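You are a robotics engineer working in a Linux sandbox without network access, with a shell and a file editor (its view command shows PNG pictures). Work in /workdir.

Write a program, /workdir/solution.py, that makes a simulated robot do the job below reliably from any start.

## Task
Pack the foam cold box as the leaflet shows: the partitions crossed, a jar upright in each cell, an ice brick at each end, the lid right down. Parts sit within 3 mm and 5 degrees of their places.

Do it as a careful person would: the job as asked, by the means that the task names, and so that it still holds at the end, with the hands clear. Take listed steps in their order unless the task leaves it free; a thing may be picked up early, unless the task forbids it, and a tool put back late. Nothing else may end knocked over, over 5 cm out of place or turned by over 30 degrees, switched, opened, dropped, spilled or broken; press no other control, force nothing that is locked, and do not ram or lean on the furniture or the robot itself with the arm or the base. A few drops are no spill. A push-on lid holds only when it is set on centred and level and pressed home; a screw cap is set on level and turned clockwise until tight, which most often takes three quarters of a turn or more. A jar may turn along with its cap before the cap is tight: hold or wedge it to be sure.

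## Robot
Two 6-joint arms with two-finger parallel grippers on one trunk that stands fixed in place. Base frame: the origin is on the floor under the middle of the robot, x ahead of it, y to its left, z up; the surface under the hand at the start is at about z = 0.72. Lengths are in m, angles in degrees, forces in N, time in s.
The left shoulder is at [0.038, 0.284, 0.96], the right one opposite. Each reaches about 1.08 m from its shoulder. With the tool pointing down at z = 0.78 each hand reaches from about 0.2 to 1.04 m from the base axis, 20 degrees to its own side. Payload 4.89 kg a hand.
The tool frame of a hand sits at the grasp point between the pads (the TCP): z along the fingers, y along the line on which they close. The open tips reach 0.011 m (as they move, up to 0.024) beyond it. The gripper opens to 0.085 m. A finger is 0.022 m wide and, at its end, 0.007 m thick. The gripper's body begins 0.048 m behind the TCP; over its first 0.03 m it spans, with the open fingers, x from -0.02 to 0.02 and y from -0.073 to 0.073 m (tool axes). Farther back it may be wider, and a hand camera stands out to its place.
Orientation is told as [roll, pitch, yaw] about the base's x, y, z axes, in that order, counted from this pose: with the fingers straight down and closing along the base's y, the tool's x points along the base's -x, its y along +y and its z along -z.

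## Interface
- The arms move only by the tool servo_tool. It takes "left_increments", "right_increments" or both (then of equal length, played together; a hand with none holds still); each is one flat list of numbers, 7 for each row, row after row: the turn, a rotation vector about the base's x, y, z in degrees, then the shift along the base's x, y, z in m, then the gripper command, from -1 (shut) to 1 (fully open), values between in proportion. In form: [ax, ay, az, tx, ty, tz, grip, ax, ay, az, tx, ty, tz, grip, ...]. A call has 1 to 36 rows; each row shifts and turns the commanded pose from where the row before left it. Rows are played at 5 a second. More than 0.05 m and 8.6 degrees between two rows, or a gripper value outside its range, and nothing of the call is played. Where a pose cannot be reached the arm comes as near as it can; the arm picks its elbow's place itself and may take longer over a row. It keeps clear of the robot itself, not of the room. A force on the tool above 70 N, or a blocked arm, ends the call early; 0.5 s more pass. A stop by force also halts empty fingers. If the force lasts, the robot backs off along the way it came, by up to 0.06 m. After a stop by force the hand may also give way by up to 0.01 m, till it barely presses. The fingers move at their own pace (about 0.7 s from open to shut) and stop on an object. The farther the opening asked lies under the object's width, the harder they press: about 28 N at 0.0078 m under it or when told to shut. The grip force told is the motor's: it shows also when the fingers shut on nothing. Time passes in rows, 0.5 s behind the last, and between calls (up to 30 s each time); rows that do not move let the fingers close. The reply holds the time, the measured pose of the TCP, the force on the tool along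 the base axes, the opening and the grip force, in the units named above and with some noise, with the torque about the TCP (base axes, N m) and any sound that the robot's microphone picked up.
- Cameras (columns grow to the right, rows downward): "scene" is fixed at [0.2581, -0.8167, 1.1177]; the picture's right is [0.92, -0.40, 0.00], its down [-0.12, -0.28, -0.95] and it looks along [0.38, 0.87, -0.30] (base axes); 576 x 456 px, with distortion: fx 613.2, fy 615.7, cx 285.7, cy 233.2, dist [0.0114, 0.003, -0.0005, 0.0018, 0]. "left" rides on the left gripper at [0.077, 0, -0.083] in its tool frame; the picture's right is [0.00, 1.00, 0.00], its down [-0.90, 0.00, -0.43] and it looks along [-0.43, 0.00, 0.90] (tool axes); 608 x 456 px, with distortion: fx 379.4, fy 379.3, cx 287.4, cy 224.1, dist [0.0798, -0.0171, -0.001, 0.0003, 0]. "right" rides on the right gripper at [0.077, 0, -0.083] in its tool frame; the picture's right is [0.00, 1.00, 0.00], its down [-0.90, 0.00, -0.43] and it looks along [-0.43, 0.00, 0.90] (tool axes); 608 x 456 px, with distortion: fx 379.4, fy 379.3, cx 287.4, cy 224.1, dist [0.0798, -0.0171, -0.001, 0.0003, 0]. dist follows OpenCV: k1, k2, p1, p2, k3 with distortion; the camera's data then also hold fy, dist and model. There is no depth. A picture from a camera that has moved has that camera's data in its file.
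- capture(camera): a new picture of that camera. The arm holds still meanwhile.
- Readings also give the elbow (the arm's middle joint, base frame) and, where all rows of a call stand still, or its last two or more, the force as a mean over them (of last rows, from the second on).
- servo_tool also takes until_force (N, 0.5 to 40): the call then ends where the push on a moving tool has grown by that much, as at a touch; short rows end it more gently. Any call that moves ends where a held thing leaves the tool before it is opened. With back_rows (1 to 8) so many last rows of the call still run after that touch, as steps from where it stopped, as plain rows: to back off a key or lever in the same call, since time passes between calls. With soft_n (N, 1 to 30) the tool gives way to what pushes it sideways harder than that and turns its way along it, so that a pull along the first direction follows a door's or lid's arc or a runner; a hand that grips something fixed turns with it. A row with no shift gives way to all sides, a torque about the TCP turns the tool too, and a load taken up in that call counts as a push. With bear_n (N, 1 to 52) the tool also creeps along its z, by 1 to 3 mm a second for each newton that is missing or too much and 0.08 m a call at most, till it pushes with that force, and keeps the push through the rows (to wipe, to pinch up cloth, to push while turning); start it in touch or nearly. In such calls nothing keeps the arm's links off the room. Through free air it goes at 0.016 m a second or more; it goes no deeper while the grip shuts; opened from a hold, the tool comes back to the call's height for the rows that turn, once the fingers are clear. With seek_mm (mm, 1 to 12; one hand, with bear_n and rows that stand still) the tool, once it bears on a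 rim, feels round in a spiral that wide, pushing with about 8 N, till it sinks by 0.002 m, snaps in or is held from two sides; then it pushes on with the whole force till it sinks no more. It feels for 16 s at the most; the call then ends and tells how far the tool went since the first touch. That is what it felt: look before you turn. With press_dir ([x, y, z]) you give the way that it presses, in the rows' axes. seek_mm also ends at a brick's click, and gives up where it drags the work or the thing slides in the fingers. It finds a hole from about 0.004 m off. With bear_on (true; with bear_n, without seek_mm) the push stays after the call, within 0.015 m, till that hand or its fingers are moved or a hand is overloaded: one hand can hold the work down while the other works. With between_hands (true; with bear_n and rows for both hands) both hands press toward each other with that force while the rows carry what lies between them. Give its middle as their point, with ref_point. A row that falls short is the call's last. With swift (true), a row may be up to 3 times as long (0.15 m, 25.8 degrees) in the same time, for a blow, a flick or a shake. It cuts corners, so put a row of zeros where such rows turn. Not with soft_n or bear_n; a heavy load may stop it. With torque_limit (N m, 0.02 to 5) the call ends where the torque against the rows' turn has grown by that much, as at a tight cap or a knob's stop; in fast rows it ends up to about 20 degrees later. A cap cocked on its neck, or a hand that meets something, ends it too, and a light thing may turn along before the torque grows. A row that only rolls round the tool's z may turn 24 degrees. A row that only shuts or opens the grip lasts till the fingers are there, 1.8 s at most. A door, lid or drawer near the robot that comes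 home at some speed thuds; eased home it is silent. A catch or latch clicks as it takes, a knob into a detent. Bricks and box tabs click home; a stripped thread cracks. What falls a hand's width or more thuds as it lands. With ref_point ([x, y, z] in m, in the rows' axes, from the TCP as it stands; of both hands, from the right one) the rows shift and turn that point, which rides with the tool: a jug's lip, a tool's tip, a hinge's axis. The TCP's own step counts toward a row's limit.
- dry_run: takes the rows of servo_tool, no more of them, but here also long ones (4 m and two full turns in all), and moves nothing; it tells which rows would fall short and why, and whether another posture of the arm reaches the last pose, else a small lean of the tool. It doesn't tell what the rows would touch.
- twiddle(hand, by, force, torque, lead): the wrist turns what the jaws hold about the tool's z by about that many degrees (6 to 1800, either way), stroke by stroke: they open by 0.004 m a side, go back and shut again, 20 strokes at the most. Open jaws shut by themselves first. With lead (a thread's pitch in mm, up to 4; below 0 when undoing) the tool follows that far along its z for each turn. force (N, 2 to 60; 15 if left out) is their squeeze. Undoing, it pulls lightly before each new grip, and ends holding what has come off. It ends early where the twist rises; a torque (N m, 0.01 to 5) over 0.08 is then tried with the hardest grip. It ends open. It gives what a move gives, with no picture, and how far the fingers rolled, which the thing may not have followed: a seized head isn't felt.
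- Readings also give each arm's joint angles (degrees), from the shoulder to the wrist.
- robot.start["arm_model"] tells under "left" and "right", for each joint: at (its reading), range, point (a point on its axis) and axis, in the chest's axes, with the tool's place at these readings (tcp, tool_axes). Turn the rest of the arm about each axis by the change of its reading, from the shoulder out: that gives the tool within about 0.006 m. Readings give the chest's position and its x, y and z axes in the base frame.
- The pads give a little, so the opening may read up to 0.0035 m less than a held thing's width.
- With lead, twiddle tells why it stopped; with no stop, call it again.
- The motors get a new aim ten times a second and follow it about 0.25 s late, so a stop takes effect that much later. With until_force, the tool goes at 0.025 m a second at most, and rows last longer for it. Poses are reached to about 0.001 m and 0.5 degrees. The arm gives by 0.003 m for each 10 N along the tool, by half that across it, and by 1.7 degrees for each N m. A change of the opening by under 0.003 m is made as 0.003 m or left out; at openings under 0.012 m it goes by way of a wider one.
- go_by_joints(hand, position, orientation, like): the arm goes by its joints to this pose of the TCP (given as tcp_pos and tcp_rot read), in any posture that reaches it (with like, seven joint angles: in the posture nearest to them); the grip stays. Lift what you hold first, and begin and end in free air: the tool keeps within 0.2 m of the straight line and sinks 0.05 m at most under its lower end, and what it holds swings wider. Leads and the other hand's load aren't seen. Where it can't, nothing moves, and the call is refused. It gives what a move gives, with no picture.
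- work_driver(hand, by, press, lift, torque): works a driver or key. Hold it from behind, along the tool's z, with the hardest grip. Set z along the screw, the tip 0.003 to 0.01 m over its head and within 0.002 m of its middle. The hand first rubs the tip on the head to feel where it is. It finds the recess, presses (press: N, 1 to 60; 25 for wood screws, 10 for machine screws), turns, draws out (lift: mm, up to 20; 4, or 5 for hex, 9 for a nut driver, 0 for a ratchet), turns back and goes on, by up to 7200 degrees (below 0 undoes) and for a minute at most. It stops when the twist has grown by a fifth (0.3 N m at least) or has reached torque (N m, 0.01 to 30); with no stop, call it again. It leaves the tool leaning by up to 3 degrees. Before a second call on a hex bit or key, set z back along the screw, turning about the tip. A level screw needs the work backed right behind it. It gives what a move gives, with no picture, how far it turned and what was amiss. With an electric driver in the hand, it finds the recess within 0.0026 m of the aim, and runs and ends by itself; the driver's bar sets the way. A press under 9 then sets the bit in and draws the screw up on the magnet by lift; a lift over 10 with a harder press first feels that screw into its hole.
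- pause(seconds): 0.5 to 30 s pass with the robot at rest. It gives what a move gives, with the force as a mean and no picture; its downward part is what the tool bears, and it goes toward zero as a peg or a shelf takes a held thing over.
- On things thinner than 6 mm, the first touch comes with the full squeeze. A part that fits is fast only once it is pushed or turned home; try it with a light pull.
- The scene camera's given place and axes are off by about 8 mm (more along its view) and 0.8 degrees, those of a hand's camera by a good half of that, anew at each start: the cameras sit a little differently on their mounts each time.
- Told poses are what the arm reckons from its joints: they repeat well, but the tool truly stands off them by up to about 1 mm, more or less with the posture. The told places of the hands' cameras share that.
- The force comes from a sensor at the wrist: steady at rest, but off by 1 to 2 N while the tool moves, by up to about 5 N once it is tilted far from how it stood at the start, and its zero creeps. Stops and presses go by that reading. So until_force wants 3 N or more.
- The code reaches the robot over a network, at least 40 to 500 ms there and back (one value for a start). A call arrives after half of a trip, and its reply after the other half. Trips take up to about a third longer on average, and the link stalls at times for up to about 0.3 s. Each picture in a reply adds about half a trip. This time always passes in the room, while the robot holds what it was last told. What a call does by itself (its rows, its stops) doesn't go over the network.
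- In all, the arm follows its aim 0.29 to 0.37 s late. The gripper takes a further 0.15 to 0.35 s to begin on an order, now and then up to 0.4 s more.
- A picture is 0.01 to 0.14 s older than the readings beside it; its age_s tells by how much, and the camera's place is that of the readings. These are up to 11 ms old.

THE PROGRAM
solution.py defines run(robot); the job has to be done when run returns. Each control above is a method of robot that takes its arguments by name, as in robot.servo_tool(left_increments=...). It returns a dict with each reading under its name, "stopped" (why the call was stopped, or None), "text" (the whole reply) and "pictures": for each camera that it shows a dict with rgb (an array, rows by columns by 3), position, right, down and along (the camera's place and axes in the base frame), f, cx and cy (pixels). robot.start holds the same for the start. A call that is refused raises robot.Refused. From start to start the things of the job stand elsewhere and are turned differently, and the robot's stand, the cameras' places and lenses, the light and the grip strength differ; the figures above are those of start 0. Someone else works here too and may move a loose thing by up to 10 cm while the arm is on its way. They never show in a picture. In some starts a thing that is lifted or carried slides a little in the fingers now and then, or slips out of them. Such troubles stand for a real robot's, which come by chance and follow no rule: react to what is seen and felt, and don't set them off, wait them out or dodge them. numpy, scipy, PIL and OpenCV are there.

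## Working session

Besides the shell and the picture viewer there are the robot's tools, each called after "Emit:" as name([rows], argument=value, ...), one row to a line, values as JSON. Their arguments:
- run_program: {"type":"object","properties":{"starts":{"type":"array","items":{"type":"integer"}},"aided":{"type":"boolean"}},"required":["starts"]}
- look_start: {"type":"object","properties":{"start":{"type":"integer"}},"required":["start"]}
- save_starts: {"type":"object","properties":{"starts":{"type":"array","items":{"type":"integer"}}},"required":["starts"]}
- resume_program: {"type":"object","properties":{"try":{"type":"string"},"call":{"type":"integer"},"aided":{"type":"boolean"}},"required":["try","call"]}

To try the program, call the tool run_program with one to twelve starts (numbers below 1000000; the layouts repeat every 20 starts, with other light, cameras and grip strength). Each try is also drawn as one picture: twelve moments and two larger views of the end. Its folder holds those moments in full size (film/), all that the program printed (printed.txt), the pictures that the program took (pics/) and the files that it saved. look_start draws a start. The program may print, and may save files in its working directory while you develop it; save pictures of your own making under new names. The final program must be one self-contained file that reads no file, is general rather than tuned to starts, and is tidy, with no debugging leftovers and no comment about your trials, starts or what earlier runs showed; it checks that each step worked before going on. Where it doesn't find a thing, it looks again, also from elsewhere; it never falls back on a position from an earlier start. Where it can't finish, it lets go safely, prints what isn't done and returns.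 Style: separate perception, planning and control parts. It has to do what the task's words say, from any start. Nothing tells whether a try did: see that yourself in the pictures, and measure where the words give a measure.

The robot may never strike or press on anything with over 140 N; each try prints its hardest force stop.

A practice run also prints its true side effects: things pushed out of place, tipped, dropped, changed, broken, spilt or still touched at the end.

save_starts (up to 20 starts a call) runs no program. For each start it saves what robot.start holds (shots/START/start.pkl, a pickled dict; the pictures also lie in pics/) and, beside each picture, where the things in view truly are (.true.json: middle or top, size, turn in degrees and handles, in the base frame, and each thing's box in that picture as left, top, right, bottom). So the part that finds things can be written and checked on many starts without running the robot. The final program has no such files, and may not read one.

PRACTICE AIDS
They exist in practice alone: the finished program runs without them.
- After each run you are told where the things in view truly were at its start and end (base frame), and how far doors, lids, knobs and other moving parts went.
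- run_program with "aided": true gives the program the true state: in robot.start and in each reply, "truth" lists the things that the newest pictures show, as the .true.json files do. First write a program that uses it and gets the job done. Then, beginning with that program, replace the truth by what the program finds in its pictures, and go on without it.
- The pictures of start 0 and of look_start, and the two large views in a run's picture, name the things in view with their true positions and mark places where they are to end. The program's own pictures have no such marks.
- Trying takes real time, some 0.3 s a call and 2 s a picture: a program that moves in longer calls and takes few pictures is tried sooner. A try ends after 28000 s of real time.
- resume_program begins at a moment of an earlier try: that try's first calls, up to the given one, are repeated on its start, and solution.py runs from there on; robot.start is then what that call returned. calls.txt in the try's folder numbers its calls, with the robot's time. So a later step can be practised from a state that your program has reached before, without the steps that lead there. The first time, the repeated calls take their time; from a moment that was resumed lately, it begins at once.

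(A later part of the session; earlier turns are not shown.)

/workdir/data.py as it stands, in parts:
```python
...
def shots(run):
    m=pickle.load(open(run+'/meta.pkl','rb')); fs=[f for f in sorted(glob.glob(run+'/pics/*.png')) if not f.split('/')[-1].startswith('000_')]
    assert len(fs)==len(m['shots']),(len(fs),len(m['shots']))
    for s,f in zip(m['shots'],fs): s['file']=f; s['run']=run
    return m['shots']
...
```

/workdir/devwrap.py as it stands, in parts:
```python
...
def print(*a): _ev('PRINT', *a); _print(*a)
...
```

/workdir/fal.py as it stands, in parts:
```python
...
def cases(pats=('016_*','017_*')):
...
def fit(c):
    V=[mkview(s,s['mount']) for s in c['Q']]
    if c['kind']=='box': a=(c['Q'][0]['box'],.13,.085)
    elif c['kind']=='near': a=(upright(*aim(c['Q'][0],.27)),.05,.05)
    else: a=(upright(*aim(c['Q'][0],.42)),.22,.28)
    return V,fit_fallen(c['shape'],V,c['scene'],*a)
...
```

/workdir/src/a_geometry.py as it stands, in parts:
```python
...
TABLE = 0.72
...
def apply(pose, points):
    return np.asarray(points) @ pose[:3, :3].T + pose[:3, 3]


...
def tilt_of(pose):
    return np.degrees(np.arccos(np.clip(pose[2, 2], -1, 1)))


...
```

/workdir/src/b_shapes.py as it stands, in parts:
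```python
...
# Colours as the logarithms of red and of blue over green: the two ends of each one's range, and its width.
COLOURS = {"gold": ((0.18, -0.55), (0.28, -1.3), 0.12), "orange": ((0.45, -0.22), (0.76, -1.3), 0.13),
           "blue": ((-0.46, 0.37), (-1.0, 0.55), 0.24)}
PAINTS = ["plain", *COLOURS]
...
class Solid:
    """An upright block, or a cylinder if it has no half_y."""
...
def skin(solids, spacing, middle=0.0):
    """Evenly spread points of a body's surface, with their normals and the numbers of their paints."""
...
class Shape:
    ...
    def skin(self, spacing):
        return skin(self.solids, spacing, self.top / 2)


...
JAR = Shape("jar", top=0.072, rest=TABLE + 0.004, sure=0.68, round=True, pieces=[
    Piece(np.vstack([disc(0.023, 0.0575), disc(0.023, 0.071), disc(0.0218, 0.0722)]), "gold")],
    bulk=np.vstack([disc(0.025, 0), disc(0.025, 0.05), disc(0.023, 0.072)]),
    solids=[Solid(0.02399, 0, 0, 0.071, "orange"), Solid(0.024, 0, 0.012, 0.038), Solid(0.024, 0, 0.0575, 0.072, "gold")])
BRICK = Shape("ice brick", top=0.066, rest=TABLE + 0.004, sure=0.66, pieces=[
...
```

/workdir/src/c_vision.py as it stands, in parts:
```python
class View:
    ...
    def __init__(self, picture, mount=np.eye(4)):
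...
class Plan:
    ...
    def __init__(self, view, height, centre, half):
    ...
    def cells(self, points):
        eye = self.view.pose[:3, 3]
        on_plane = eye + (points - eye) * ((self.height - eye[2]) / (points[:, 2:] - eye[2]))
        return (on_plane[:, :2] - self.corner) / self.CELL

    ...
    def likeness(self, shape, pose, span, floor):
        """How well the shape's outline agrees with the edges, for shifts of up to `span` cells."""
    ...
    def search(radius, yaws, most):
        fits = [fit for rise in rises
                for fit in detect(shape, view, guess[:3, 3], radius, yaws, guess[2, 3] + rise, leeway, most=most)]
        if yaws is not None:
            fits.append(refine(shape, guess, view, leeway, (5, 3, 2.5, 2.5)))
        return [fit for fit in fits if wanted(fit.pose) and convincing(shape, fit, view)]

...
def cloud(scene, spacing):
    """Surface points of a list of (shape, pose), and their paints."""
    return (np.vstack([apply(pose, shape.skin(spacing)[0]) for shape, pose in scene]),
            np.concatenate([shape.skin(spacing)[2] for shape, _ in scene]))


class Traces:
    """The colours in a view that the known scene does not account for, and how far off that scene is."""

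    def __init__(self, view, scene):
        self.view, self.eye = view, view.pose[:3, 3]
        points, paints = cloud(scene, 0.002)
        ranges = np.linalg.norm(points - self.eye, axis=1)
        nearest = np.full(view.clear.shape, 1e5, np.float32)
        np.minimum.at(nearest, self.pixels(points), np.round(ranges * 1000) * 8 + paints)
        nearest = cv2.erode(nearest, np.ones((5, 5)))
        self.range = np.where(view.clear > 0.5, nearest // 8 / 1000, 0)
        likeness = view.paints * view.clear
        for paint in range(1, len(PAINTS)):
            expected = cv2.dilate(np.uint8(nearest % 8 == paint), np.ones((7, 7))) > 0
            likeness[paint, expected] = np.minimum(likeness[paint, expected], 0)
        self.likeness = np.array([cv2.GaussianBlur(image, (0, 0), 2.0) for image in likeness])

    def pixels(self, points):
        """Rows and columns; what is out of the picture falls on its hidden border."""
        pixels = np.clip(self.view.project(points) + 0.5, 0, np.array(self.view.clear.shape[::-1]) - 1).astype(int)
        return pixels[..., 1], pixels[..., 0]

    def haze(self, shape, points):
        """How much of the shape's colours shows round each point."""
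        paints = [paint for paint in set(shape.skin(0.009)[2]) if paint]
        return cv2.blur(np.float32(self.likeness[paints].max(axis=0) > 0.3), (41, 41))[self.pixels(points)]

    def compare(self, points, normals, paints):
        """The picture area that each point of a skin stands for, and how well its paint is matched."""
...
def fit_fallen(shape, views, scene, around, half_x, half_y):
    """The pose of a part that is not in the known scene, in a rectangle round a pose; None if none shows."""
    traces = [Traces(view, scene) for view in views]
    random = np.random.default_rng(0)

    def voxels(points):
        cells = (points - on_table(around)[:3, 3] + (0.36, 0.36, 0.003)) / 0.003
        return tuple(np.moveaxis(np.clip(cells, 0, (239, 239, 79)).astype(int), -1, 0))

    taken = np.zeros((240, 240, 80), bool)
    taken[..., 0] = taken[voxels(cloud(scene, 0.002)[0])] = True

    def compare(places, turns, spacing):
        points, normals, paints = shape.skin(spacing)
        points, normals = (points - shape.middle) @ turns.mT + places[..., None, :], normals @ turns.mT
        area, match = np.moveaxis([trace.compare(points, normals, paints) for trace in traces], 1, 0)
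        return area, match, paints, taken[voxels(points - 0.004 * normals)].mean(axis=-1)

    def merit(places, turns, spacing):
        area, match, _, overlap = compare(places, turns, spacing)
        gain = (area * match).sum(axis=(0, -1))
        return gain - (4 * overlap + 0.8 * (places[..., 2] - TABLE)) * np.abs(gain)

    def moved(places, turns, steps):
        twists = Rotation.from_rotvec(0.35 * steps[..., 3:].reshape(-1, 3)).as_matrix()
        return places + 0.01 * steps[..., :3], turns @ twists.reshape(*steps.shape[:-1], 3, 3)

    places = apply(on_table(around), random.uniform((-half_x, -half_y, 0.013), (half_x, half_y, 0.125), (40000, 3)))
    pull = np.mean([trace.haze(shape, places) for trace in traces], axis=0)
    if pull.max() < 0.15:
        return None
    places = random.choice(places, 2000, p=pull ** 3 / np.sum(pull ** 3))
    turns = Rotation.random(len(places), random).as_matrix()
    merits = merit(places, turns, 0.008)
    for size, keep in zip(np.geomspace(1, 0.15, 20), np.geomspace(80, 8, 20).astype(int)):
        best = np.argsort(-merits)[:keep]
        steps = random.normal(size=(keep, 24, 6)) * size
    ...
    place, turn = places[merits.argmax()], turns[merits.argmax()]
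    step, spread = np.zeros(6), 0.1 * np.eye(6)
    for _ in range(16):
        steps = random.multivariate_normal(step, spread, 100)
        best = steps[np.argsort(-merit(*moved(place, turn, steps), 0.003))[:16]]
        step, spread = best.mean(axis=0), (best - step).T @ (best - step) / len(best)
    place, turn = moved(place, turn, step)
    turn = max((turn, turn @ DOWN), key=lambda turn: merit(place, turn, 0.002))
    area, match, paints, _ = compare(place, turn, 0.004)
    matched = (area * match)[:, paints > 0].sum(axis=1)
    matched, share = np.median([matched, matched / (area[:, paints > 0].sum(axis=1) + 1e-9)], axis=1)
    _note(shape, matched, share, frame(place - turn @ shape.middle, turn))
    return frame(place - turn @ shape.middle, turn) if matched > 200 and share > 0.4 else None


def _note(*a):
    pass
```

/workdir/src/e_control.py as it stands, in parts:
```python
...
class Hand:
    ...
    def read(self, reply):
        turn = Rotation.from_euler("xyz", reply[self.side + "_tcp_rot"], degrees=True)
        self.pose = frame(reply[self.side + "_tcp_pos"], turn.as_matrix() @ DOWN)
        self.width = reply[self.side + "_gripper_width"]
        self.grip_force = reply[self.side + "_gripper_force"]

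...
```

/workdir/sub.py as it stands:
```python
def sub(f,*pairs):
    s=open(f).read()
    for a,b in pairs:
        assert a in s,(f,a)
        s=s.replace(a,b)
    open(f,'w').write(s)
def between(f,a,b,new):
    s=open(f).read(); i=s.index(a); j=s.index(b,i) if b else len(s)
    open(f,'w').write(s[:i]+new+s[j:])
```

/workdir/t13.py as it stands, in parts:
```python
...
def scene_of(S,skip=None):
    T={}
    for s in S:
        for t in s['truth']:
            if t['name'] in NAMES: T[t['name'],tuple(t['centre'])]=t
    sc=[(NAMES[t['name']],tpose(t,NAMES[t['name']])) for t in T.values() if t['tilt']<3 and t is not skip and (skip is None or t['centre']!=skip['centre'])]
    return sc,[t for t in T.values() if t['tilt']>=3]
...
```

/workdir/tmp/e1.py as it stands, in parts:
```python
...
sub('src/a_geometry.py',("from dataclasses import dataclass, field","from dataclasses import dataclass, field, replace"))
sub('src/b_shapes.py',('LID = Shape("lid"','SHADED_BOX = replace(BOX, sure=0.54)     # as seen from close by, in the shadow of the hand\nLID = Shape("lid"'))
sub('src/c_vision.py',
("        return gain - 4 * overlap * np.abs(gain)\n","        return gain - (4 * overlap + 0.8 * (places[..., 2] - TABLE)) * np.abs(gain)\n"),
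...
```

View /workdir/tmp/g.png

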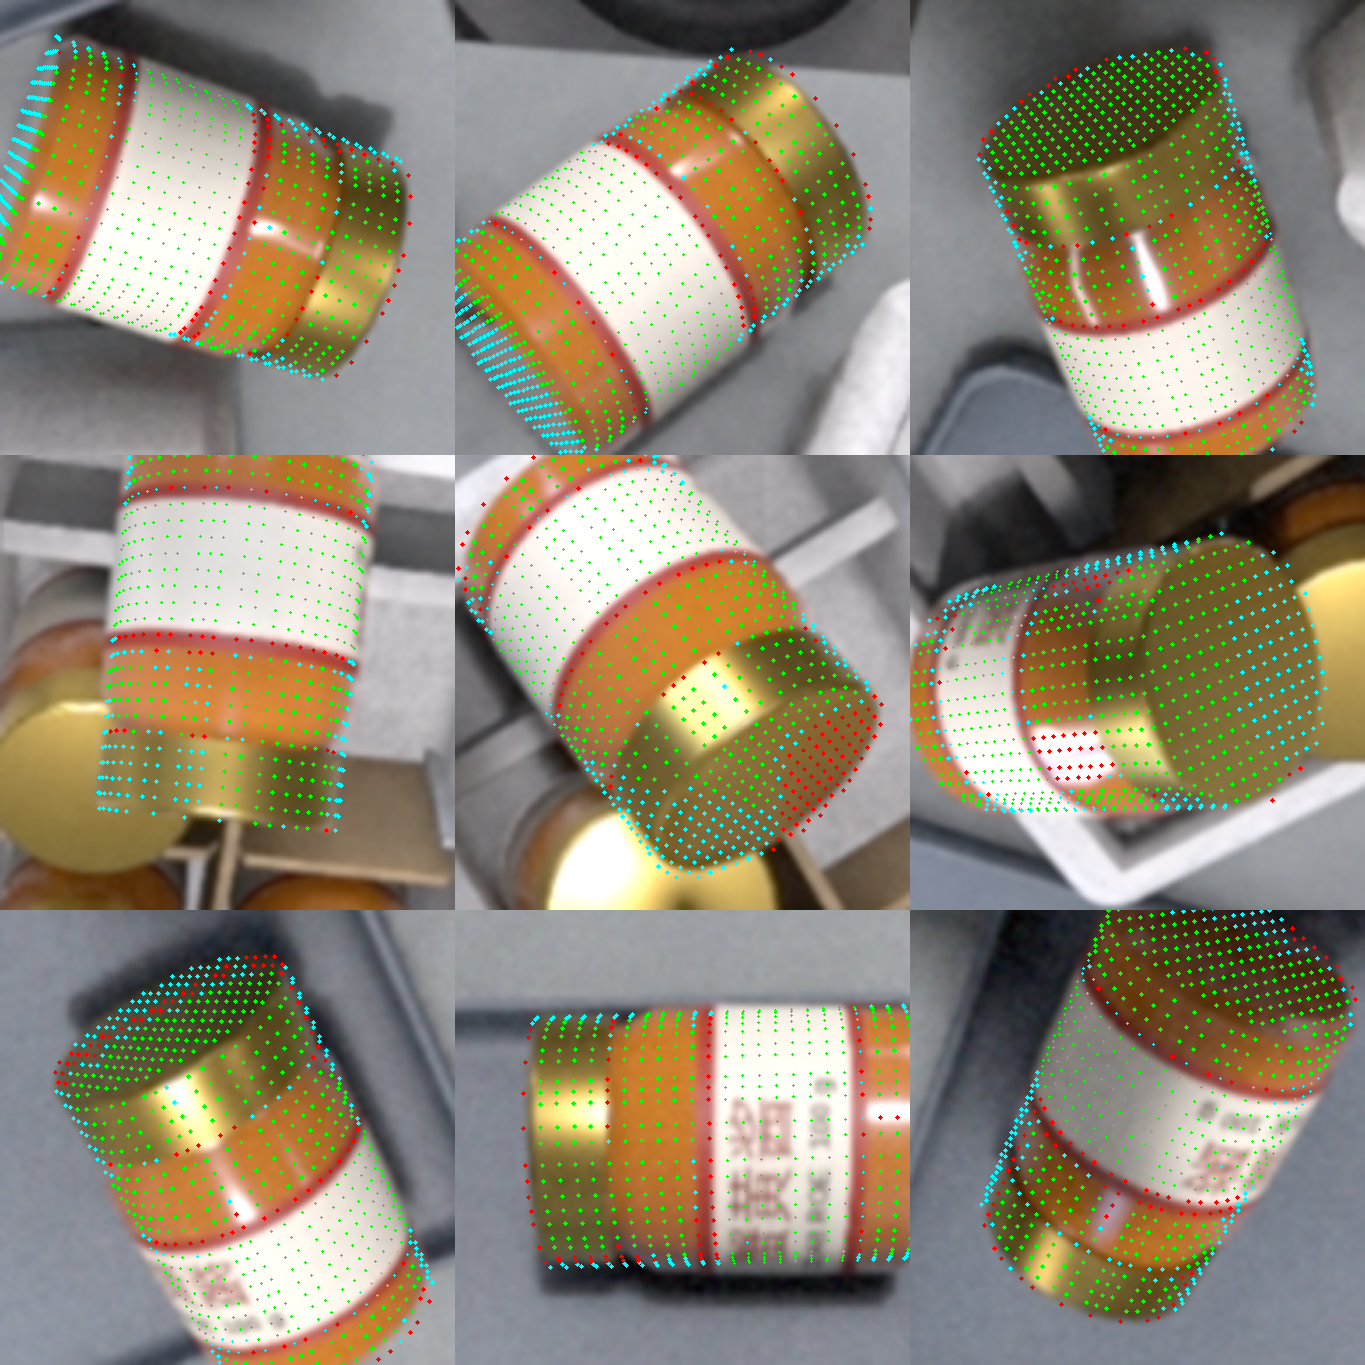

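```bash
cd /workdir && cat > tmp/e3.py <<'E'
from sub import *
sub('src/b_shapes.py',("Solid(0.024, 0, 0.012, 0.038)","Solid(0.024, 0, 0.011, 0.041)"))
sub('src/c_vision.py',
("    def __init__(self, view, scene):\n","    def __init__(self, shape, view, scene):\n"),
("""        self.likeness = np.array([cv2.GaussianBlur(image, (0, 0), 2.0) for image in likeness])
""","""        self.likeness = np.array([cv2.GaussianBlur(image, (0, 0), 2.0) for image in likeness])
        own = [paint for paint in set(shape.skin(0.008)[2]) if paint]
        self.coloured = np.float32(self.likeness[own].max(axis=0) > 0.3)
"""),
('''    def haze(self, shape, points):
        """How much of the shape's colours shows round each point."""
        paints = [paint for paint in set(shape.skin(0.009)[2]) if paint]
        return cv2.blur(np.float32(self.likeness[paints].max(axis=0) > 0.3), (41, 41))[self.pixels(points)]
''','''    def haze(self, points):
        """How much of the shape's colours shows round each point."""
        return cv2.blur(self.coloured, (41, 41))[self.pixels(points)]

    def spill(self, points, normals):
        """How much of the shape's colours shows just outside the outline of a skin."""
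        sight = self.eye - points
        rim = np.abs((sight * normals).sum(axis=-1)) < 0.3 * np.linalg.norm(sight, axis=-1)
        return (rim * self.coloured[self.pixels(points + 0.008 * normals)]).sum(axis=-1) / (rim.sum(axis=-1) + 1)
'''),
("traces = [Traces(view, scene) for view in views]","traces = [Traces(shape, view, scene) for view in views]"),
("trace.haze(shape, places)","trace.haze(places)"),
("""        return area, match, paints, taken[voxels(points - 0.004 * normals)].mean(axis=-1)
""","""        spill = np.mean([trace.spill(points, normals) for trace in traces], axis=0)
        return area, match, paints, spill, taken[voxels(points - 0.004 * normals)].mean(axis=-1)
"""),
("area, match, _, overlap = compare(","area, match, _, spill, overlap = compare("),
("gain - (4 * overlap + 0.8 * (places[..., 2] - TABLE)) * np.abs(gain)","gain - (4 * overlap + 1.5 * spill + ((places[..., 2] - TABLE) / 0.25) ** 2) * np.abs(gain)"),
("area, match, paints, _ = compare(place","area, match, paints, spill, _ = compare(place"),
("    _note(shape, matched, share,","    share *= 1 - 1.5 * spill\n    _note(shape, matched, share,"),
("matched > 200 and share > 0.4","matched > 150 and share > 0.25"),
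)
E
PYTHONPATH=. python3 tmp/e3.py; cat > t22.py <<'E'
from fal import *
import sys,multiprocessing as mp
C=cases(); seen={}; D=[]
for c in C:
    key=(c['run'],c['kind'],tuple(np.round(c['Q'][0]['tcp'][:2,3],1)),tuple(c['stray'][0]['centre']) if c['stray'] else None,c['shape'].name)
    if key not in seen: seen[key]=1; D.append(c)
D=[c for c in D if re.search(sys.argv[1],c['run']+c['kind']+c['shape'].name)]
def job(i):
    c=D[i]; R={}; fit_fallen.__globals__['_note']=lambda sh,m,s,p:R.update(p=p,m=m,s=s)
    t0=time.time(); V,p=fit(c)
    if not R: return '%s %d %s %s nothing'%(c['run'][4:],c['k'],c['kind'],c['shape'].name)
    mid=apply(R['p'],(0,0,.036 if c['shape'] is JAR else .0353)); T=[t for s in c['Q'] for t in s['truth'] if NAMES.get(t['name']) is c['shape'] and t['tilt']>=3]
    t=min(T,key=lambda t:np.linalg.norm(mid-t['centre'])) if T else None
    return '%s %d %s %s %s m%.0f s%.2f tilt %.0f %s'%(c['run'][4:],c['k'],c['kind'],c['shape'].name[-5:],'OK ' if p is not None else 'rej',R['m'],R['s'],tilt_of(R['p']),('%s %d'%(((mid-t['centre'])*1000).round(0),t['tilt'])) if t else mid.round(2))
with mp.Pool(2) as P:
    for l in P.imap(job,range(len(D))): print(l,flush=True)
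E
time OMP_NUM_THREADS=1 python3 t22.py '.'
```

```text
start38 34 box jar OK  m926 s0.54 tilt 64 [-2. -0. -0.] 59
start38 37 near jar OK  m1233 s0.58 tilt 61 [-1.  0. -0.] 59
start38 59 box jar OK  m749 s0.64 tilt 89 [-1. -1. -2.] 90
start38 76 sweep jar OK  m374 s0.52 tilt 92 [-0. -1. -3.] 90
start38 79 near jar OK  m1171 s0.59 tilt 92 [-0.  0.  0.] 90
start42 33 box jar nothing
start42 36 near jar nothing
start42 73 box ice brick nothing
start42 78 box brick rej m248 s0.21 tilt 100 [-80. 112. 100.] 90
start42 86 sweep brick OK  m1539 s0.78 tilt 95 [-7.  7.  9.] 90
start42 89 near brick OK  m4444 s0.75 tilt 94 [-1. -0.  0.] 90
start42 90 sweep brick OK  m1030 s0.72 tilt 93 [ 4.  1. -4.] 91
start42 93 near brick OK  m2208 s0.74 tilt 97 [ 0. -1. -1.] 91
start42 95 sweep brick OK  m1390 s0.80 tilt 70 [-1.  5.  5.] 90
start42 98 near brick OK  m2100 s0.76 tilt 90 [ 0. -1.  1.] 90
start42 99 sweep brick OK  m1060 s0.69 tilt 94 [ 1. -1. -0.] 91
start42 102 near brick OK  m4547 s0.77 tilt 88 [ 0. -1. -1.] 91
start42 105 sweep brick OK  m816 s0.74 tilt 99 [-2.  1.  6.] 90
start42 108 near brick OK  m1943 s0.72 tilt 90 [1. 0. 0.] 90
start42 112 sweep brick OK  m920 s0.72 tilt 104 [ 2. -0. -4.] 87
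start42 115 near brick OK  m4620 s0.73 tilt 91 [-0. -0. -1.] 87
start42 125 box brick OK  m593 s0.43 tilt 93 [-31.  38.  40.] 90
start42 126 sweep brick OK  m1456 s0.73 tilt 95 [-3.  2.  5.] 90
start42 129 near brick OK  m4556 s0.76 tilt 95 [ 0. -1. -1.] 90
start42 131 sweep brick OK  m698 s0.61 tilt 108 [-26.   5.  31.] 79
start42 134 near brick OK  m2185 s0.74 tilt 82 [ 1.  0. -3.] 79
start42 137 box brick OK  m515 s0.61 tilt 41 [-64.  40.  37.] 79
start42 138 sweep brick OK  m1145 s0.69 tilt 99 [ 2.  0. -6.] 79
start42 143 sweep brick OK  m1383 s0.73 tilt 94 [-2.  6.  3.] 90
start42 146 near brick OK  m2123 s0.67 tilt 90 [-1.  0.  0.] 90
start42 147 sweep brick OK  m726 s0.72 tilt 63 [7. 5. 8.] 91
start42 150 near brick OK  m3290 s0.81 tilt 95 [ 1. -0. -0.] 91
start42 152 sweep brick OK  m1071 s0.72 tilt 91 [-3. -0.  3.] 90
start42 155 near brick OK  m4308 s0.76 tilt 88 [ 0.  1. -1.] 90
start42 156 sweep brick OK  m599 s0.70 tilt 98 [-9. 14. 26.] 91
start42 159 near brick OK  m2054 s0.75 tilt 99 [ 0. -0.  0.] 91
start42 161 sweep brick OK  m478 s0.65 tilt 92 [-12.  46.  44.] 90
start42 164 near brick OK  m2770 s0.79 tilt 88 [0. 0. 2.] 90
start42 166 sweep brick OK  m580 s0.56 tilt 119 [-84.   7.  69.] 91
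start42 170 sweep brick rej m94 s0.74 tilt 131 [-76.  69.  69.] 91
start43 95 sweep brick OK  m1494 s0.80 tilt 80 [-1. -3. -3.] 90
start43 98 near brick OK  m4125 s0.68 tilt 96 [-1. -1. -0.] 90
start43 99 sweep brick OK  m1404 s0.66 tilt 79 [ 1.  5. -1.] 90
start43 103 sweep brick OK  m1104 s0.76 tilt 82 [ 3. -6. -7.] 90
start43 110 near brick OK  m2080 s0.71 tilt 83 [-1. -1.  1.] 90
start43 126 sweep brick OK  m1029 s0.73 tilt 100 [ 0. -1. -2.] 90
start43 129 near brick OK  m4584 s0.77 tilt 87 [-1. -2. -1.] 90
start43 131 sweep brick OK  m1361 s0.76 tilt 105 [-1.  1.  3.] 90
start43 134 near brick OK  m1921 s0.75 tilt 93 [-1. -1.  1.] 90
start44 66 box brick OK  m1099 s0.60 tilt 163 [-3. -2. -7.] 18
start44 73 sweep brick OK  m1201 s0.70 tilt 19 [-1.  0. -1.] 18
start44 76 near brick OK  m4095 s0.78 tilt 12 [-1. -1. -4.] 18
start45 60 box jar OK  m1003 s0.44 tilt 53 [2. 0. 1.] 52
start45 63 near jar OK  m997 s0.40 tilt 53 [2. 0. 1.] 52
start45 67 box jar OK  m1463 s0.77 tilt 175 [-2.  1.  3.] 180
start45 70 near jar OK  m1541 s0.71 tilt 175 [ 2. -2.  2.] 180
start46 59 sweep jar OK  m376 s0.53 tilt 146 [ 329. -347.   89.] 90
start46 63 sweep jar OK  m524 s0.51 tilt 155 [ 364. -346.   90.] 90
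start46 67 sweep jar OK  m244 s0.49 tilt 105 [-2.  2.  5.] 90
start46 68 sweep jar OK  m509 s0.53 tilt 157 [ 375. -287.  107.] 90
start46 71 near jar OK  m690 s0.36 tilt 161 [ 408. -362.   54.] 90
start46 74 near jar OK  m1378 s0.48 tilt 142 [ 421. -397.   81.] 90
start46 89 near jar OK  m1113 s0.52 tilt 94 [ 0. -1.  1.] 90
start46 101 box jar OK  m351 s0.64 tilt 91 [-1. -4.  1.] 90
start46 102 sweep jar OK  m313 s0.46 tilt 94 [ 1.  3. -5.] 90
start46 106 sweep jar OK  m514 s0.51 tilt 156 [ 305. -185.   76.] 90
start46 110 sweep jar OK  m315 s0.42 tilt 93 [-1. -2. -6.] 90
start46 111 sweep jar OK  m476 s0.55 tilt 156 [ 319. -133.   87.] 90
start46 118 near jar OK  m1216 s0.54 tilt 93 [-1. -1.  0.] 90
start46 137 box brick OK  m1018 s0.48 tilt 163 [-10.  12.  17.] 90
start46 138 sweep brick OK  m1346 s0.72 tilt 107 [-4. -9.  7.] 90
start46 141 near brick OK  m4680 s0.76 tilt 86 [-1. -2.  1.] 90
start49 61 box brick OK  m5426 s0.75 tilt 88 [-2.  0.  1.] 90
start49 64 near brick OK  m4905 s0.80 tilt 89 [-1.  1.  0.] 90
start49 82 box brick OK  m679 s0.79 tilt 151 [-27.  42.  30.] 90
start49 83 sweep brick OK  m533 s0.33 tilt 111 [ 8.  0. 44.] 90
start49 84 sweep brick OK  m1373 s0.76 tilt 76 [ 0.  3. 14.] 90
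start49 87 near brick OK  m4096 s0.74 tilt 86 [ 0.  0. -1.] 90
start50 41 box jar nothing
start50 48 box jar nothing
start51 40 box jar OK  m1155 s0.86 tilt 179 [-4.  0.  1.] 180
start51 43 near jar OK  m1432 s0.77 tilt 177 [-1. -1. -7.] 180
start51 55 near jar OK  m1422 s0.76 tilt 176 [ 1. -2. -8.] 180
start52 62 box ice brick nothing
start52 67 box brick OK  m980 s0.63 tilt 90 [ 4. -3.  3.] 87
start52 75 sweep brick OK  m1415 s0.67 tilt 92 [-1. -2.  2.] 87
start52 78 near brick OK  m2925 s0.51 tilt 90 [-0. -1. -0.] 87
start52 86 sweep brick rej m140 s0.40 tilt 159 [-22. 231. 750.] 90
start52 91 sweep brick rej m113 s0.29 tilt 40 [-47. 431. 750.] 90
start53 55 sweep jar OK  m550 s0.55 tilt 157 [228. -83. 101.] 102
start53 59 sweep jar OK  m292 s0.48 tilt 107 [ 2. -2. -4.] 102
start53 60 sweep jar OK  m402 s0.61 tilt 106 [-0.  1. -3.] 102
start53 64 sweep jar OK  m380 s0.56 tilt 142 [250. -12.  98.] 102
start53 67 near jar OK  m882 s0.61 tilt 169 [ 297. -109.   74.] 102
start53 70 near jar OK  m1281 s0.44 tilt 158 [ 292. -102.   84.] 102
start53 87 sweep jar OK  m193 s0.44 tilt 103 [ 4. -1. -5.] 102
start53 88 sweep jar OK  m291 s0.63 tilt 106 [ 1. -6. -3.] 102
start53 91 near jar OK  m1511 s0.65 tilt 106 [-0. -1. -0.] 102
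real	4m26.469s
user	8m19.299s
sys	0m17.955s
```

```bash
cd /workdir && cat > tmp/e4.py <<'E'
from sub import *
sub('src/c_vision.py',
("""    taken[..., 0] = taken[voxels(cloud(scene, 0.002)[0])] = True
""","""    taken[..., 0] = taken[voxels(cloud(scene, 0.002)[0])] = True
    ground = cv2.dilate(np.float32((taken * np.arange(80)).max(axis=2)), np.ones((5, 5)))
"""),
("""        return area, match, paints, spill, taken[voxels(points - 0.004 * normals)].mean(axis=-1)
""","""        cells = voxels(points - 0.004 * normals)
        hovering = np.maximum((cells[2] - ground[cells[:2]]).min(axis=-1) - 5, 0) / 10
        return area, match, paints, 1.5 * spill + 4 * taken[cells].mean(axis=-1) + hovering ** 2
"""),
("area, match, _, spill, overlap = compare(","area, match, _, doubt = compare("),
("gain - (4 * overlap + 1.5 * spill + ((places[..., 2] - TABLE) / 0.25) ** 2) * np.abs(gain)","gain - doubt * np.abs(gain)"),
("area, match, paints, spill, _ = compare(place","area, match, paints, doubt = compare(place"),
("share *= 1 - 1.5 * spill","share *= 1 - doubt"),
("    def compare(places, turns, spacing):\n",'''    def compare(places, turns, spacing):
        """As in Traces, with how far each pose is in doubt: smaller than what shows, inside something or in the air."""
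'''),
)
E
PYTHONPATH=. python3 tmp/e4.py; time OMP_NUM_THREADS=1 python3 t22.py '(46|53|51|44|45|49|52)|42(box|sweep)' | cut -c6-
```

```text
42 33 box jar nothing
42 73 box ice brick nothing
42 78 box brick rej m254 s0.20 tilt 101 [-79. 111.  99.] 90
42 86 sweep brick OK  m1504 s0.74 tilt 84 [-4.  7.  8.] 90
42 90 sweep brick OK  m1030 s0.72 tilt 91 [ 3.  1. -1.] 91
42 95 sweep brick OK  m1398 s0.80 tilt 114 [-3. 11.  7.] 90
42 99 sweep brick OK  m1050 s0.69 tilt 102 [ 2. -0. -3.] 91
42 105 sweep brick OK  m825 s0.71 tilt 103 [-5.  9. 15.] 90
42 112 sweep brick OK  m909 s0.67 tilt 101 [-3.  2.  0.] 87
42 125 box brick OK  m625 s0.47 tilt 95 [-33.  39.  43.] 90
42 126 sweep brick OK  m1457 s0.73 tilt 95 [-4.  2.  6.] 90
42 131 sweep brick OK  m655 s0.53 tilt 51 [-34.  16.  39.] 79
42 137 box brick OK  m492 s0.47 tilt 69 [-49.  41.  51.] 79
42 138 sweep brick OK  m1149 s0.70 tilt 93 [ 3.  0. -7.] 79
42 143 sweep brick OK  m1428 s0.72 tilt 94 [-6.  9. 17.] 90
42 147 sweep brick OK  m741 s0.81 tilt 101 [-4.  7. 16.] 91
42 152 sweep brick OK  m1081 s0.72 tilt 93 [-3. -2.  6.] 90
42 156 sweep brick OK  m605 s0.73 tilt 106 [-11.  18.  33.] 91
42 161 sweep brick OK  m468 s0.57 tilt 126 [-58.  94. 110.] 90
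42 166 sweep brick OK  m584 s0.57 tilt 112 [-68.  13.  55.] 91
42 170 sweep brick rej m87 s0.50 tilt 122 [-117.  107.  104.] 91
44 66 box brick OK  m1027 s0.62 tilt 173 [-4.  2. -8.] 18
44 73 sweep brick OK  m1193 s0.68 tilt 20 [-1. -1.  1.] 18
44 76 near brick OK  m4091 s0.77 tilt 167 [-1. -3. -9.] 18
45 60 box jar OK  m1093 s0.48 tilt 53 [1. 1. 2.] 52
45 63 near jar OK  m1027 s0.39 tilt 53 [2. 0. 1.] 52
45 67 box jar OK  m1477 s0.76 tilt 174 [-3.  2.  3.] 180
45 70 near jar OK  m1520 s0.69 tilt 174 [ 3. -2.  3.] 180
46 59 sweep jar OK  m242 s0.34 tilt 158 [ 365. -424.   29.] 90
46 63 sweep jar OK  m403 s0.51 tilt 161 [ 399. -350.   30.] 90
46 67 sweep jar OK  m240 s0.45 tilt 96 [-0. -0.  9.] 90
46 68 sweep jar OK  m303 s0.52 tilt 138 [ 438. -323.   30.] 90
46 71 near jar OK  m664 s0.38 tilt 162 [ 417. -359.   30.] 90
46 74 near jar OK  m890 s0.44 tilt 146 [ 424. -370.   19.] 90
46 89 near jar OK  m1112 s0.51 tilt 93 [ 0. -1.  1.] 90
46 101 box jar OK  m337 s0.62 tilt 92 [ 0. -3.  1.] 90
46 102 sweep jar OK  m313 s0.46 tilt 93 [-0.  2. -4.] 90
46 106 sweep jar OK  m411 s0.50 tilt 160 [ 331. -189.   29.] 90
46 110 sweep jar OK  m304 s0.41 tilt 92 [-1. -3. -6.] 90
46 111 sweep jar OK  m318 s0.41 tilt 153 [ 353. -158.   30.] 90
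46 118 near jar OK  m1235 s0.54 tilt 93 [-1. -1.  0.] 90
46 137 box brick OK  m899 s0.50 tilt 32 [-19.  29.  38.] 90
46 138 sweep brick OK  m1349 s0.72 tilt 108 [-5. -9.  8.] 90
46 141 near brick OK  m4693 s0.75 tilt 95 [-1. -1. -0.] 90
49 61 box brick OK  m5449 s0.74 tilt 86 [-0.  1. -1.] 90
49 64 near brick OK  m4877 s0.79 tilt 88 [-0. -1.  2.] 90
49 82 box brick OK  m683 s0.57 tilt 125 [-14.  68.  48.] 90
49 83 sweep brick OK  m517 s0.31 tilt 70 [10.  1. 52.] 90
49 84 sweep brick OK  m1374 s0.77 tilt 99 [-5.  9. 21.] 90
49 87 near brick OK  m4133 s0.75 tilt 85 [-0.  0. -0.] 90
51 40 box jar OK  m1160 s0.86 tilt 180 [-3.  0.  1.] 180
51 43 near jar OK  m1509 s0.76 tilt 179 [-1.  0.  1.] 180
51 55 near jar OK  m1421 s0.68 tilt 177 [ 0. -1. -7.] 180
52 62 box ice brick nothing
52 67 box brick OK  m1049 s0.68 tilt 89 [ 1. -1. -0.] 87
52 75 sweep brick OK  m1439 s0.68 tilt 97 [-1. -3.  3.] 87
52 78 near brick OK  m2928 s0.51 tilt 91 [-0. -1. -1.] 87
52 86 sweep brick rej m140 s0.35 tilt 13 [-14. 226. 748.] 90
52 91 sweep brick rej m79 s0.18 tilt 43 [-49. 427. 752.] 90
53 55 sweep jar OK  m342 s0.72 tilt 132 [ 303. -133.   23.] 102
53 59 sweep jar OK  m287 s0.47 tilt 102 [ 1. -1. -5.] 102
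53 60 sweep jar OK  m398 s0.60 tilt 107 [-0.  0. -2.] 102
53 64 sweep jar rej m93 s0.42 tilt 103 [-0.  1.  3.] 102
53 67 near jar OK  m602 s0.44 tilt 178 [311. -98.  17.] 102
53 70 near jar OK  m796 s0.47 tilt 159 [311. -93.  21.] 102
53 87 sweep jar OK  m185 s0.43 tilt 104 [ 2. -1. -4.] 102
53 88 sweep jar OK  m288 s0.60 tilt 106 [ 0. -4. -0.] 102
53 91 near jar OK  m1518 s0.66 tilt 105 [-0. -1. -0.] 102
real	2m49.496s
user	5m17.199s
sys	0m10.983s
```

```bash
cd /workdir && cat > tmp/e5.py <<'E'
from sub import *
sub('src/b_shapes.py',('"orange": ((0.45, -0.22), (0.76, -1.3), 0.13)','"orange": ((0.51, -0.22), (0.74, -1.3), 0.1)'))
sub('src/c_vision.py',(".min(axis=-1) - 5, 0) / 10",".min(axis=-1) - 5, 0) / 6"))
sub('t22.py',("C=cases();","""C=cases()
S=shots('runs/011_start34')
for Q,kind in ((S[53:56],'box'),):
    sc,st=scene_of(Q); C.append(dict(run='011_start34',k=55,shape=JAR,Q=Q,kind=kind,scene=sc,stray=st))
"""),("\n seen={}","\nseen={}"))
E
PYTHONPATH=. python3 tmp/e5.py; time OMP_NUM_THREADS=1 python3 t22.py 'jar' | cut -c6-
```

```text
38 34 box jar OK  m745 s0.43 tilt 63 [-1. -1. -0.] 59
38 37 near jar OK  m1056 s0.49 tilt 60 [-0.  0. -0.] 59
38 59 box jar OK  m593 s0.54 tilt 90 [-0. -1. -2.] 90
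38 76 sweep jar OK  m314 s0.43 tilt 91 [-1. -0. -2.] 90
38 79 near jar OK  m1066 s0.51 tilt 93 [-0. -0.  0.] 90
42 33 box jar nothing
42 36 near jar nothing
45 60 box jar OK  m1040 s0.46 tilt 52 [2. 1. 1.] 52
45 63 near jar OK  m919 s0.37 tilt 53 [2. 0. 1.] 52
45 67 box jar OK  m1259 s0.60 tilt 171 [ 2. -4.  3.] 180
45 70 near jar OK  m1424 s0.68 tilt 163 [-6. -7.  3.] 180
46 59 sweep jar rej m74 s0.43 tilt 27 [  8. -28.  17.] 90
46 63 sweep jar OK  m185 s0.31 tilt 138 [ 442. -466.   30.] 90
46 67 sweep jar OK  m229 s0.44 tilt 98 [-2.  0.  3.] 90
46 68 sweep jar rej m63 s0.12 tilt 143 [ 461. -414.   30.] 90
46 71 near jar nothing
46 74 near jar rej m334 s0.20 tilt 163 [ 466. -426.   15.] 90
46 89 near jar OK  m908 s0.42 tilt 92 [ 1. -1.  0.] 90
46 101 box jar OK  m204 s0.48 tilt 88 [-20.   4.   6.] 90
46 102 sweep jar OK  m279 s0.41 tilt 94 [ 1.  2. -4.] 90
46 106 sweep jar OK  m166 s0.27 tilt 146 [ 357. -205.   27.] 90
46 110 sweep jar OK  m233 s0.31 tilt 93 [-0. -3. -7.] 90
46 111 sweep jar rej m72 s0.18 tilt 134 [ 403. -231.   25.] 90
46 118 near jar OK  m1147 s0.50 tilt 92 [-1. -2.  0.] 90
50 41 box jar nothing
50 48 box jar nothing
51 40 box jar OK  m1082 s0.78 tilt 179 [-3. -0.  1.] 180
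51 43 near jar OK  m1375 s0.71 tilt 179 [-0. -0.  1.] 180
51 55 near jar OK  m1322 s0.66 tilt 175 [ 2. -1.  2.] 180
53 55 sweep jar OK  m376 s0.46 tilt 108 [-0. -2. -3.] 102
53 59 sweep jar OK  m259 s0.43 tilt 97 [ 2.  1. -8.] 102
53 60 sweep jar OK  m360 s0.54 tilt 106 [ 0.  1. -3.] 102
53 64 sweep jar rej m65 s0.50 tilt 107 [-16.   1.   2.] 102
53 67 near jar nothing
53 70 near jar OK  m431 s0.35 tilt 142 [ 376. -160.   21.] 102
53 87 sweep jar OK  m151 s0.34 tilt 102 [ 5. -0. -6.] 102
53 88 sweep jar OK  m275 s0.59 tilt 106 [ 1. -5. -3.] 102
53 91 near jar OK  m1034 s0.45 tilt 104 [-1. -1. -0.] 102
34 55 box jar OK  m1245 s0.68 tilt 172 [-6.  1.  3.] 180
real	1m5.975s
user	2m3.582s
sys	0m3.379s
```

```bash
cd /workdir && cp src/c_vision.py tmp/cv.py && python3 - <<'E'
from sub import *
sub('src/b_shapes.py',('(0.74, -1.3), 0.1)','(0.74, -1.3), 0.115)'))
sub('src/c_vision.py',("    share *= 1 - doubt\n","    share *= 1 - doubt\n    print('      ',' '.join('%s a%.0f m%.2f'%(PAINTS[k][:2],area[:,paints==k].sum()/len(area),(area*match)[:,paints==k].sum()/(1e-9+area[:,paints==k].sum())) for k in sorted(set(paints))),'doubt %.2f'%doubt,end=' ')\n"))
s=open('t22.py').read().replace("with mp.Pool(2) as P:\n    for l in P.imap(job,range(len(D))): print(l,flush=True)","def j2(i): print(job(i),flush=True)\nwith mp.Pool(2) as P: list(P.imap(j2,range(len(D))))"); open('t22.py','w').write(s)
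E
OMP_NUM_THREADS=1 python3 t22.py '(near|sweep)jar' | cut -c7-; cp tmp/cv.py src/c_vision.py
```

```text
 pl a542 m0.04 go a276 m0.54 or a452 m0.40 doubt 0.01 start38 76 sweep jar OK  m329 s0.45 tilt 91 [-0. -0. -2.] 90
 pl a1295 m0.05 go a1188 m0.66 or a1103 m0.51 doubt 0.04 start38 37 near jar OK  m1142 s0.54 tilt 59 [-0. -0. -0.] 59
2 36 near jar nothing
 pl a1403 m0.06 go a808 m0.64 or a1342 m0.49 doubt 0.00 start38 79 near jar OK  m1131 s0.54 tilt 93 [-0.  0. -0.] 90
 pl a1202 m0.05 go a1387 m0.38 or a1030 m0.43 doubt 0.02 start45 63 near jar OK  m984 s0.40 tilt 53 [2. 0. 1.] 52
 pl a675 m-0.03 go a57 m-0.20 or a2197 m0.71 doubt 0.06 start45 70 near jar OK  m1497 s0.72 tilt 163 [-6. -7.  3.] 180
 pl a52 m0.07 go a131 m0.53 or a43 m-0.07 doubt 0.00 start46 59 sweep jar rej m67 s0.38 tilt 26 [  8. -34.  25.] 90
 pl a121 m-0.01 go a42 m-0.20 or a578 m0.50 doubt 0.20 start46 63 sweep jar OK  m282 s0.36 tilt 144 [ 418. -351.   30.] 90
 pl a214 m0.07 go a265 m0.25 or a257 m0.67 doubt 0.00 start46 67 sweep jar OK  m239 s0.46 tilt 93 [-1. -0. -0.] 90
6 71 near jar nothing
 pl a92 m-0.12 go a18 m-0.37 or a416 m0.39 doubt 0.07 start46 68 sweep jar OK  m155 s0.33 tilt 140 [ 464. -393.   30.] 90
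 pl a248 m-0.20 go a74 m-0.19 or a1310 m0.30 doubt 0.32 start46 74 near jar OK  m650 s0.29 tilt 163 [ 447. -463.   27.] 90
 pl a1415 m0.06 go a701 m0.32 or a1396 m0.53 doubt 0.01 start46 89 near jar OK  m942 s0.47 tilt 93 [ 1. -0.  1.] 90
 pl a404 m0.02 go a343 m0.28 or a339 m0.53 doubt 0.00 start46 102 sweep jar OK  m275 s0.40 tilt 92 [ 1.  2. -5.] 90
 pl a154 m-0.02 go a54 m-0.32 or a582 m0.46 doubt 0.09 start46 106 sweep jar OK  m249 s0.36 tilt 141 [ 355. -187.   26.] 90
 pl a519 m0.05 go a217 m0.39 or a534 m0.36 doubt 0.00 start46 110 sweep jar OK  m278 s0.37 tilt 92 [-0. -3. -6.] 90
 pl a84 m-0.17 go a16 m-0.33 or a404 m0.46 doubt 0.02 start46 111 sweep jar OK  m180 s0.42 tilt 140 [ 399. -231.   26.] 90
 pl a1440 m0.06 go a808 m0.49 or a1439 m0.54 doubt 0.00 start46 118 near jar OK  m1179 s0.50 tilt 93 [-1. -1.  0.] 90
 pl a350 m0.06 go a57 m-0.34 or a1760 m0.78 doubt 0.16 start51 43 near jar OK  m1381 s0.69 tilt 178 [ 0. -0. -7.] 180
 pl a125 m0.02 go a45 m-0.26 or a516 m0.40 doubt 0.15 start53 55 sweep jar OK  m197 s0.30 tilt 157 [296. -84.  21.] 102
 pl a463 m0.04 go a213 m0.38 or a386 m0.50 doubt 0.00 start53 59 sweep jar OK  m272 s0.45 tilt 100 [ 2. -0. -7.] 102
 pl a407 m-0.05 go a82 m-0.01 or a2008 m0.73 doubt 0.08 start51 55 near jar OK  m1352 s0.69 tilt 175 [ 2. -1.  2.] 180
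 pl a335 m0.05 go a130 m0.36 or a523 m0.61 doubt 0.00 start53 60 sweep jar OK  m367 s0.56 tilt 106 [ 0.  2. -4.] 102
 pl a167 m0.06 go a93 m0.46 or a103 m0.28 doubt 0.00 start53 64 sweep jar rej m72 s0.37 tilt 108 [-1.  1.  8.] 102
3 67 near jar nothing
 pl a330 m0.02 go a174 m0.27 or a275 m0.40 doubt 0.00 start53 87 sweep jar OK  m157 s0.35 tilt 101 [ 3.  0. -5.] 102
 pl a238 m0.06 go a288 m0.60 or a182 m0.60 doubt 0.00 start53 88 sweep jar OK  m282 s0.60 tilt 105 [ 1. -6. -3.] 102
 pl a250 m-0.19 go a80 m-0.25 or a1216 m0.39 doubt 0.16 start53 70 near jar OK  m421 s0.28 tilt 159 [ 323. -111.   21.] 102
 pl a1370 m0.06 go a623 m0.48 or a1608 m0.57 doubt 0.00 start53 91 near jar OK  m1167 s0.51 tilt 105 [-0. -1. -0.] 102
```

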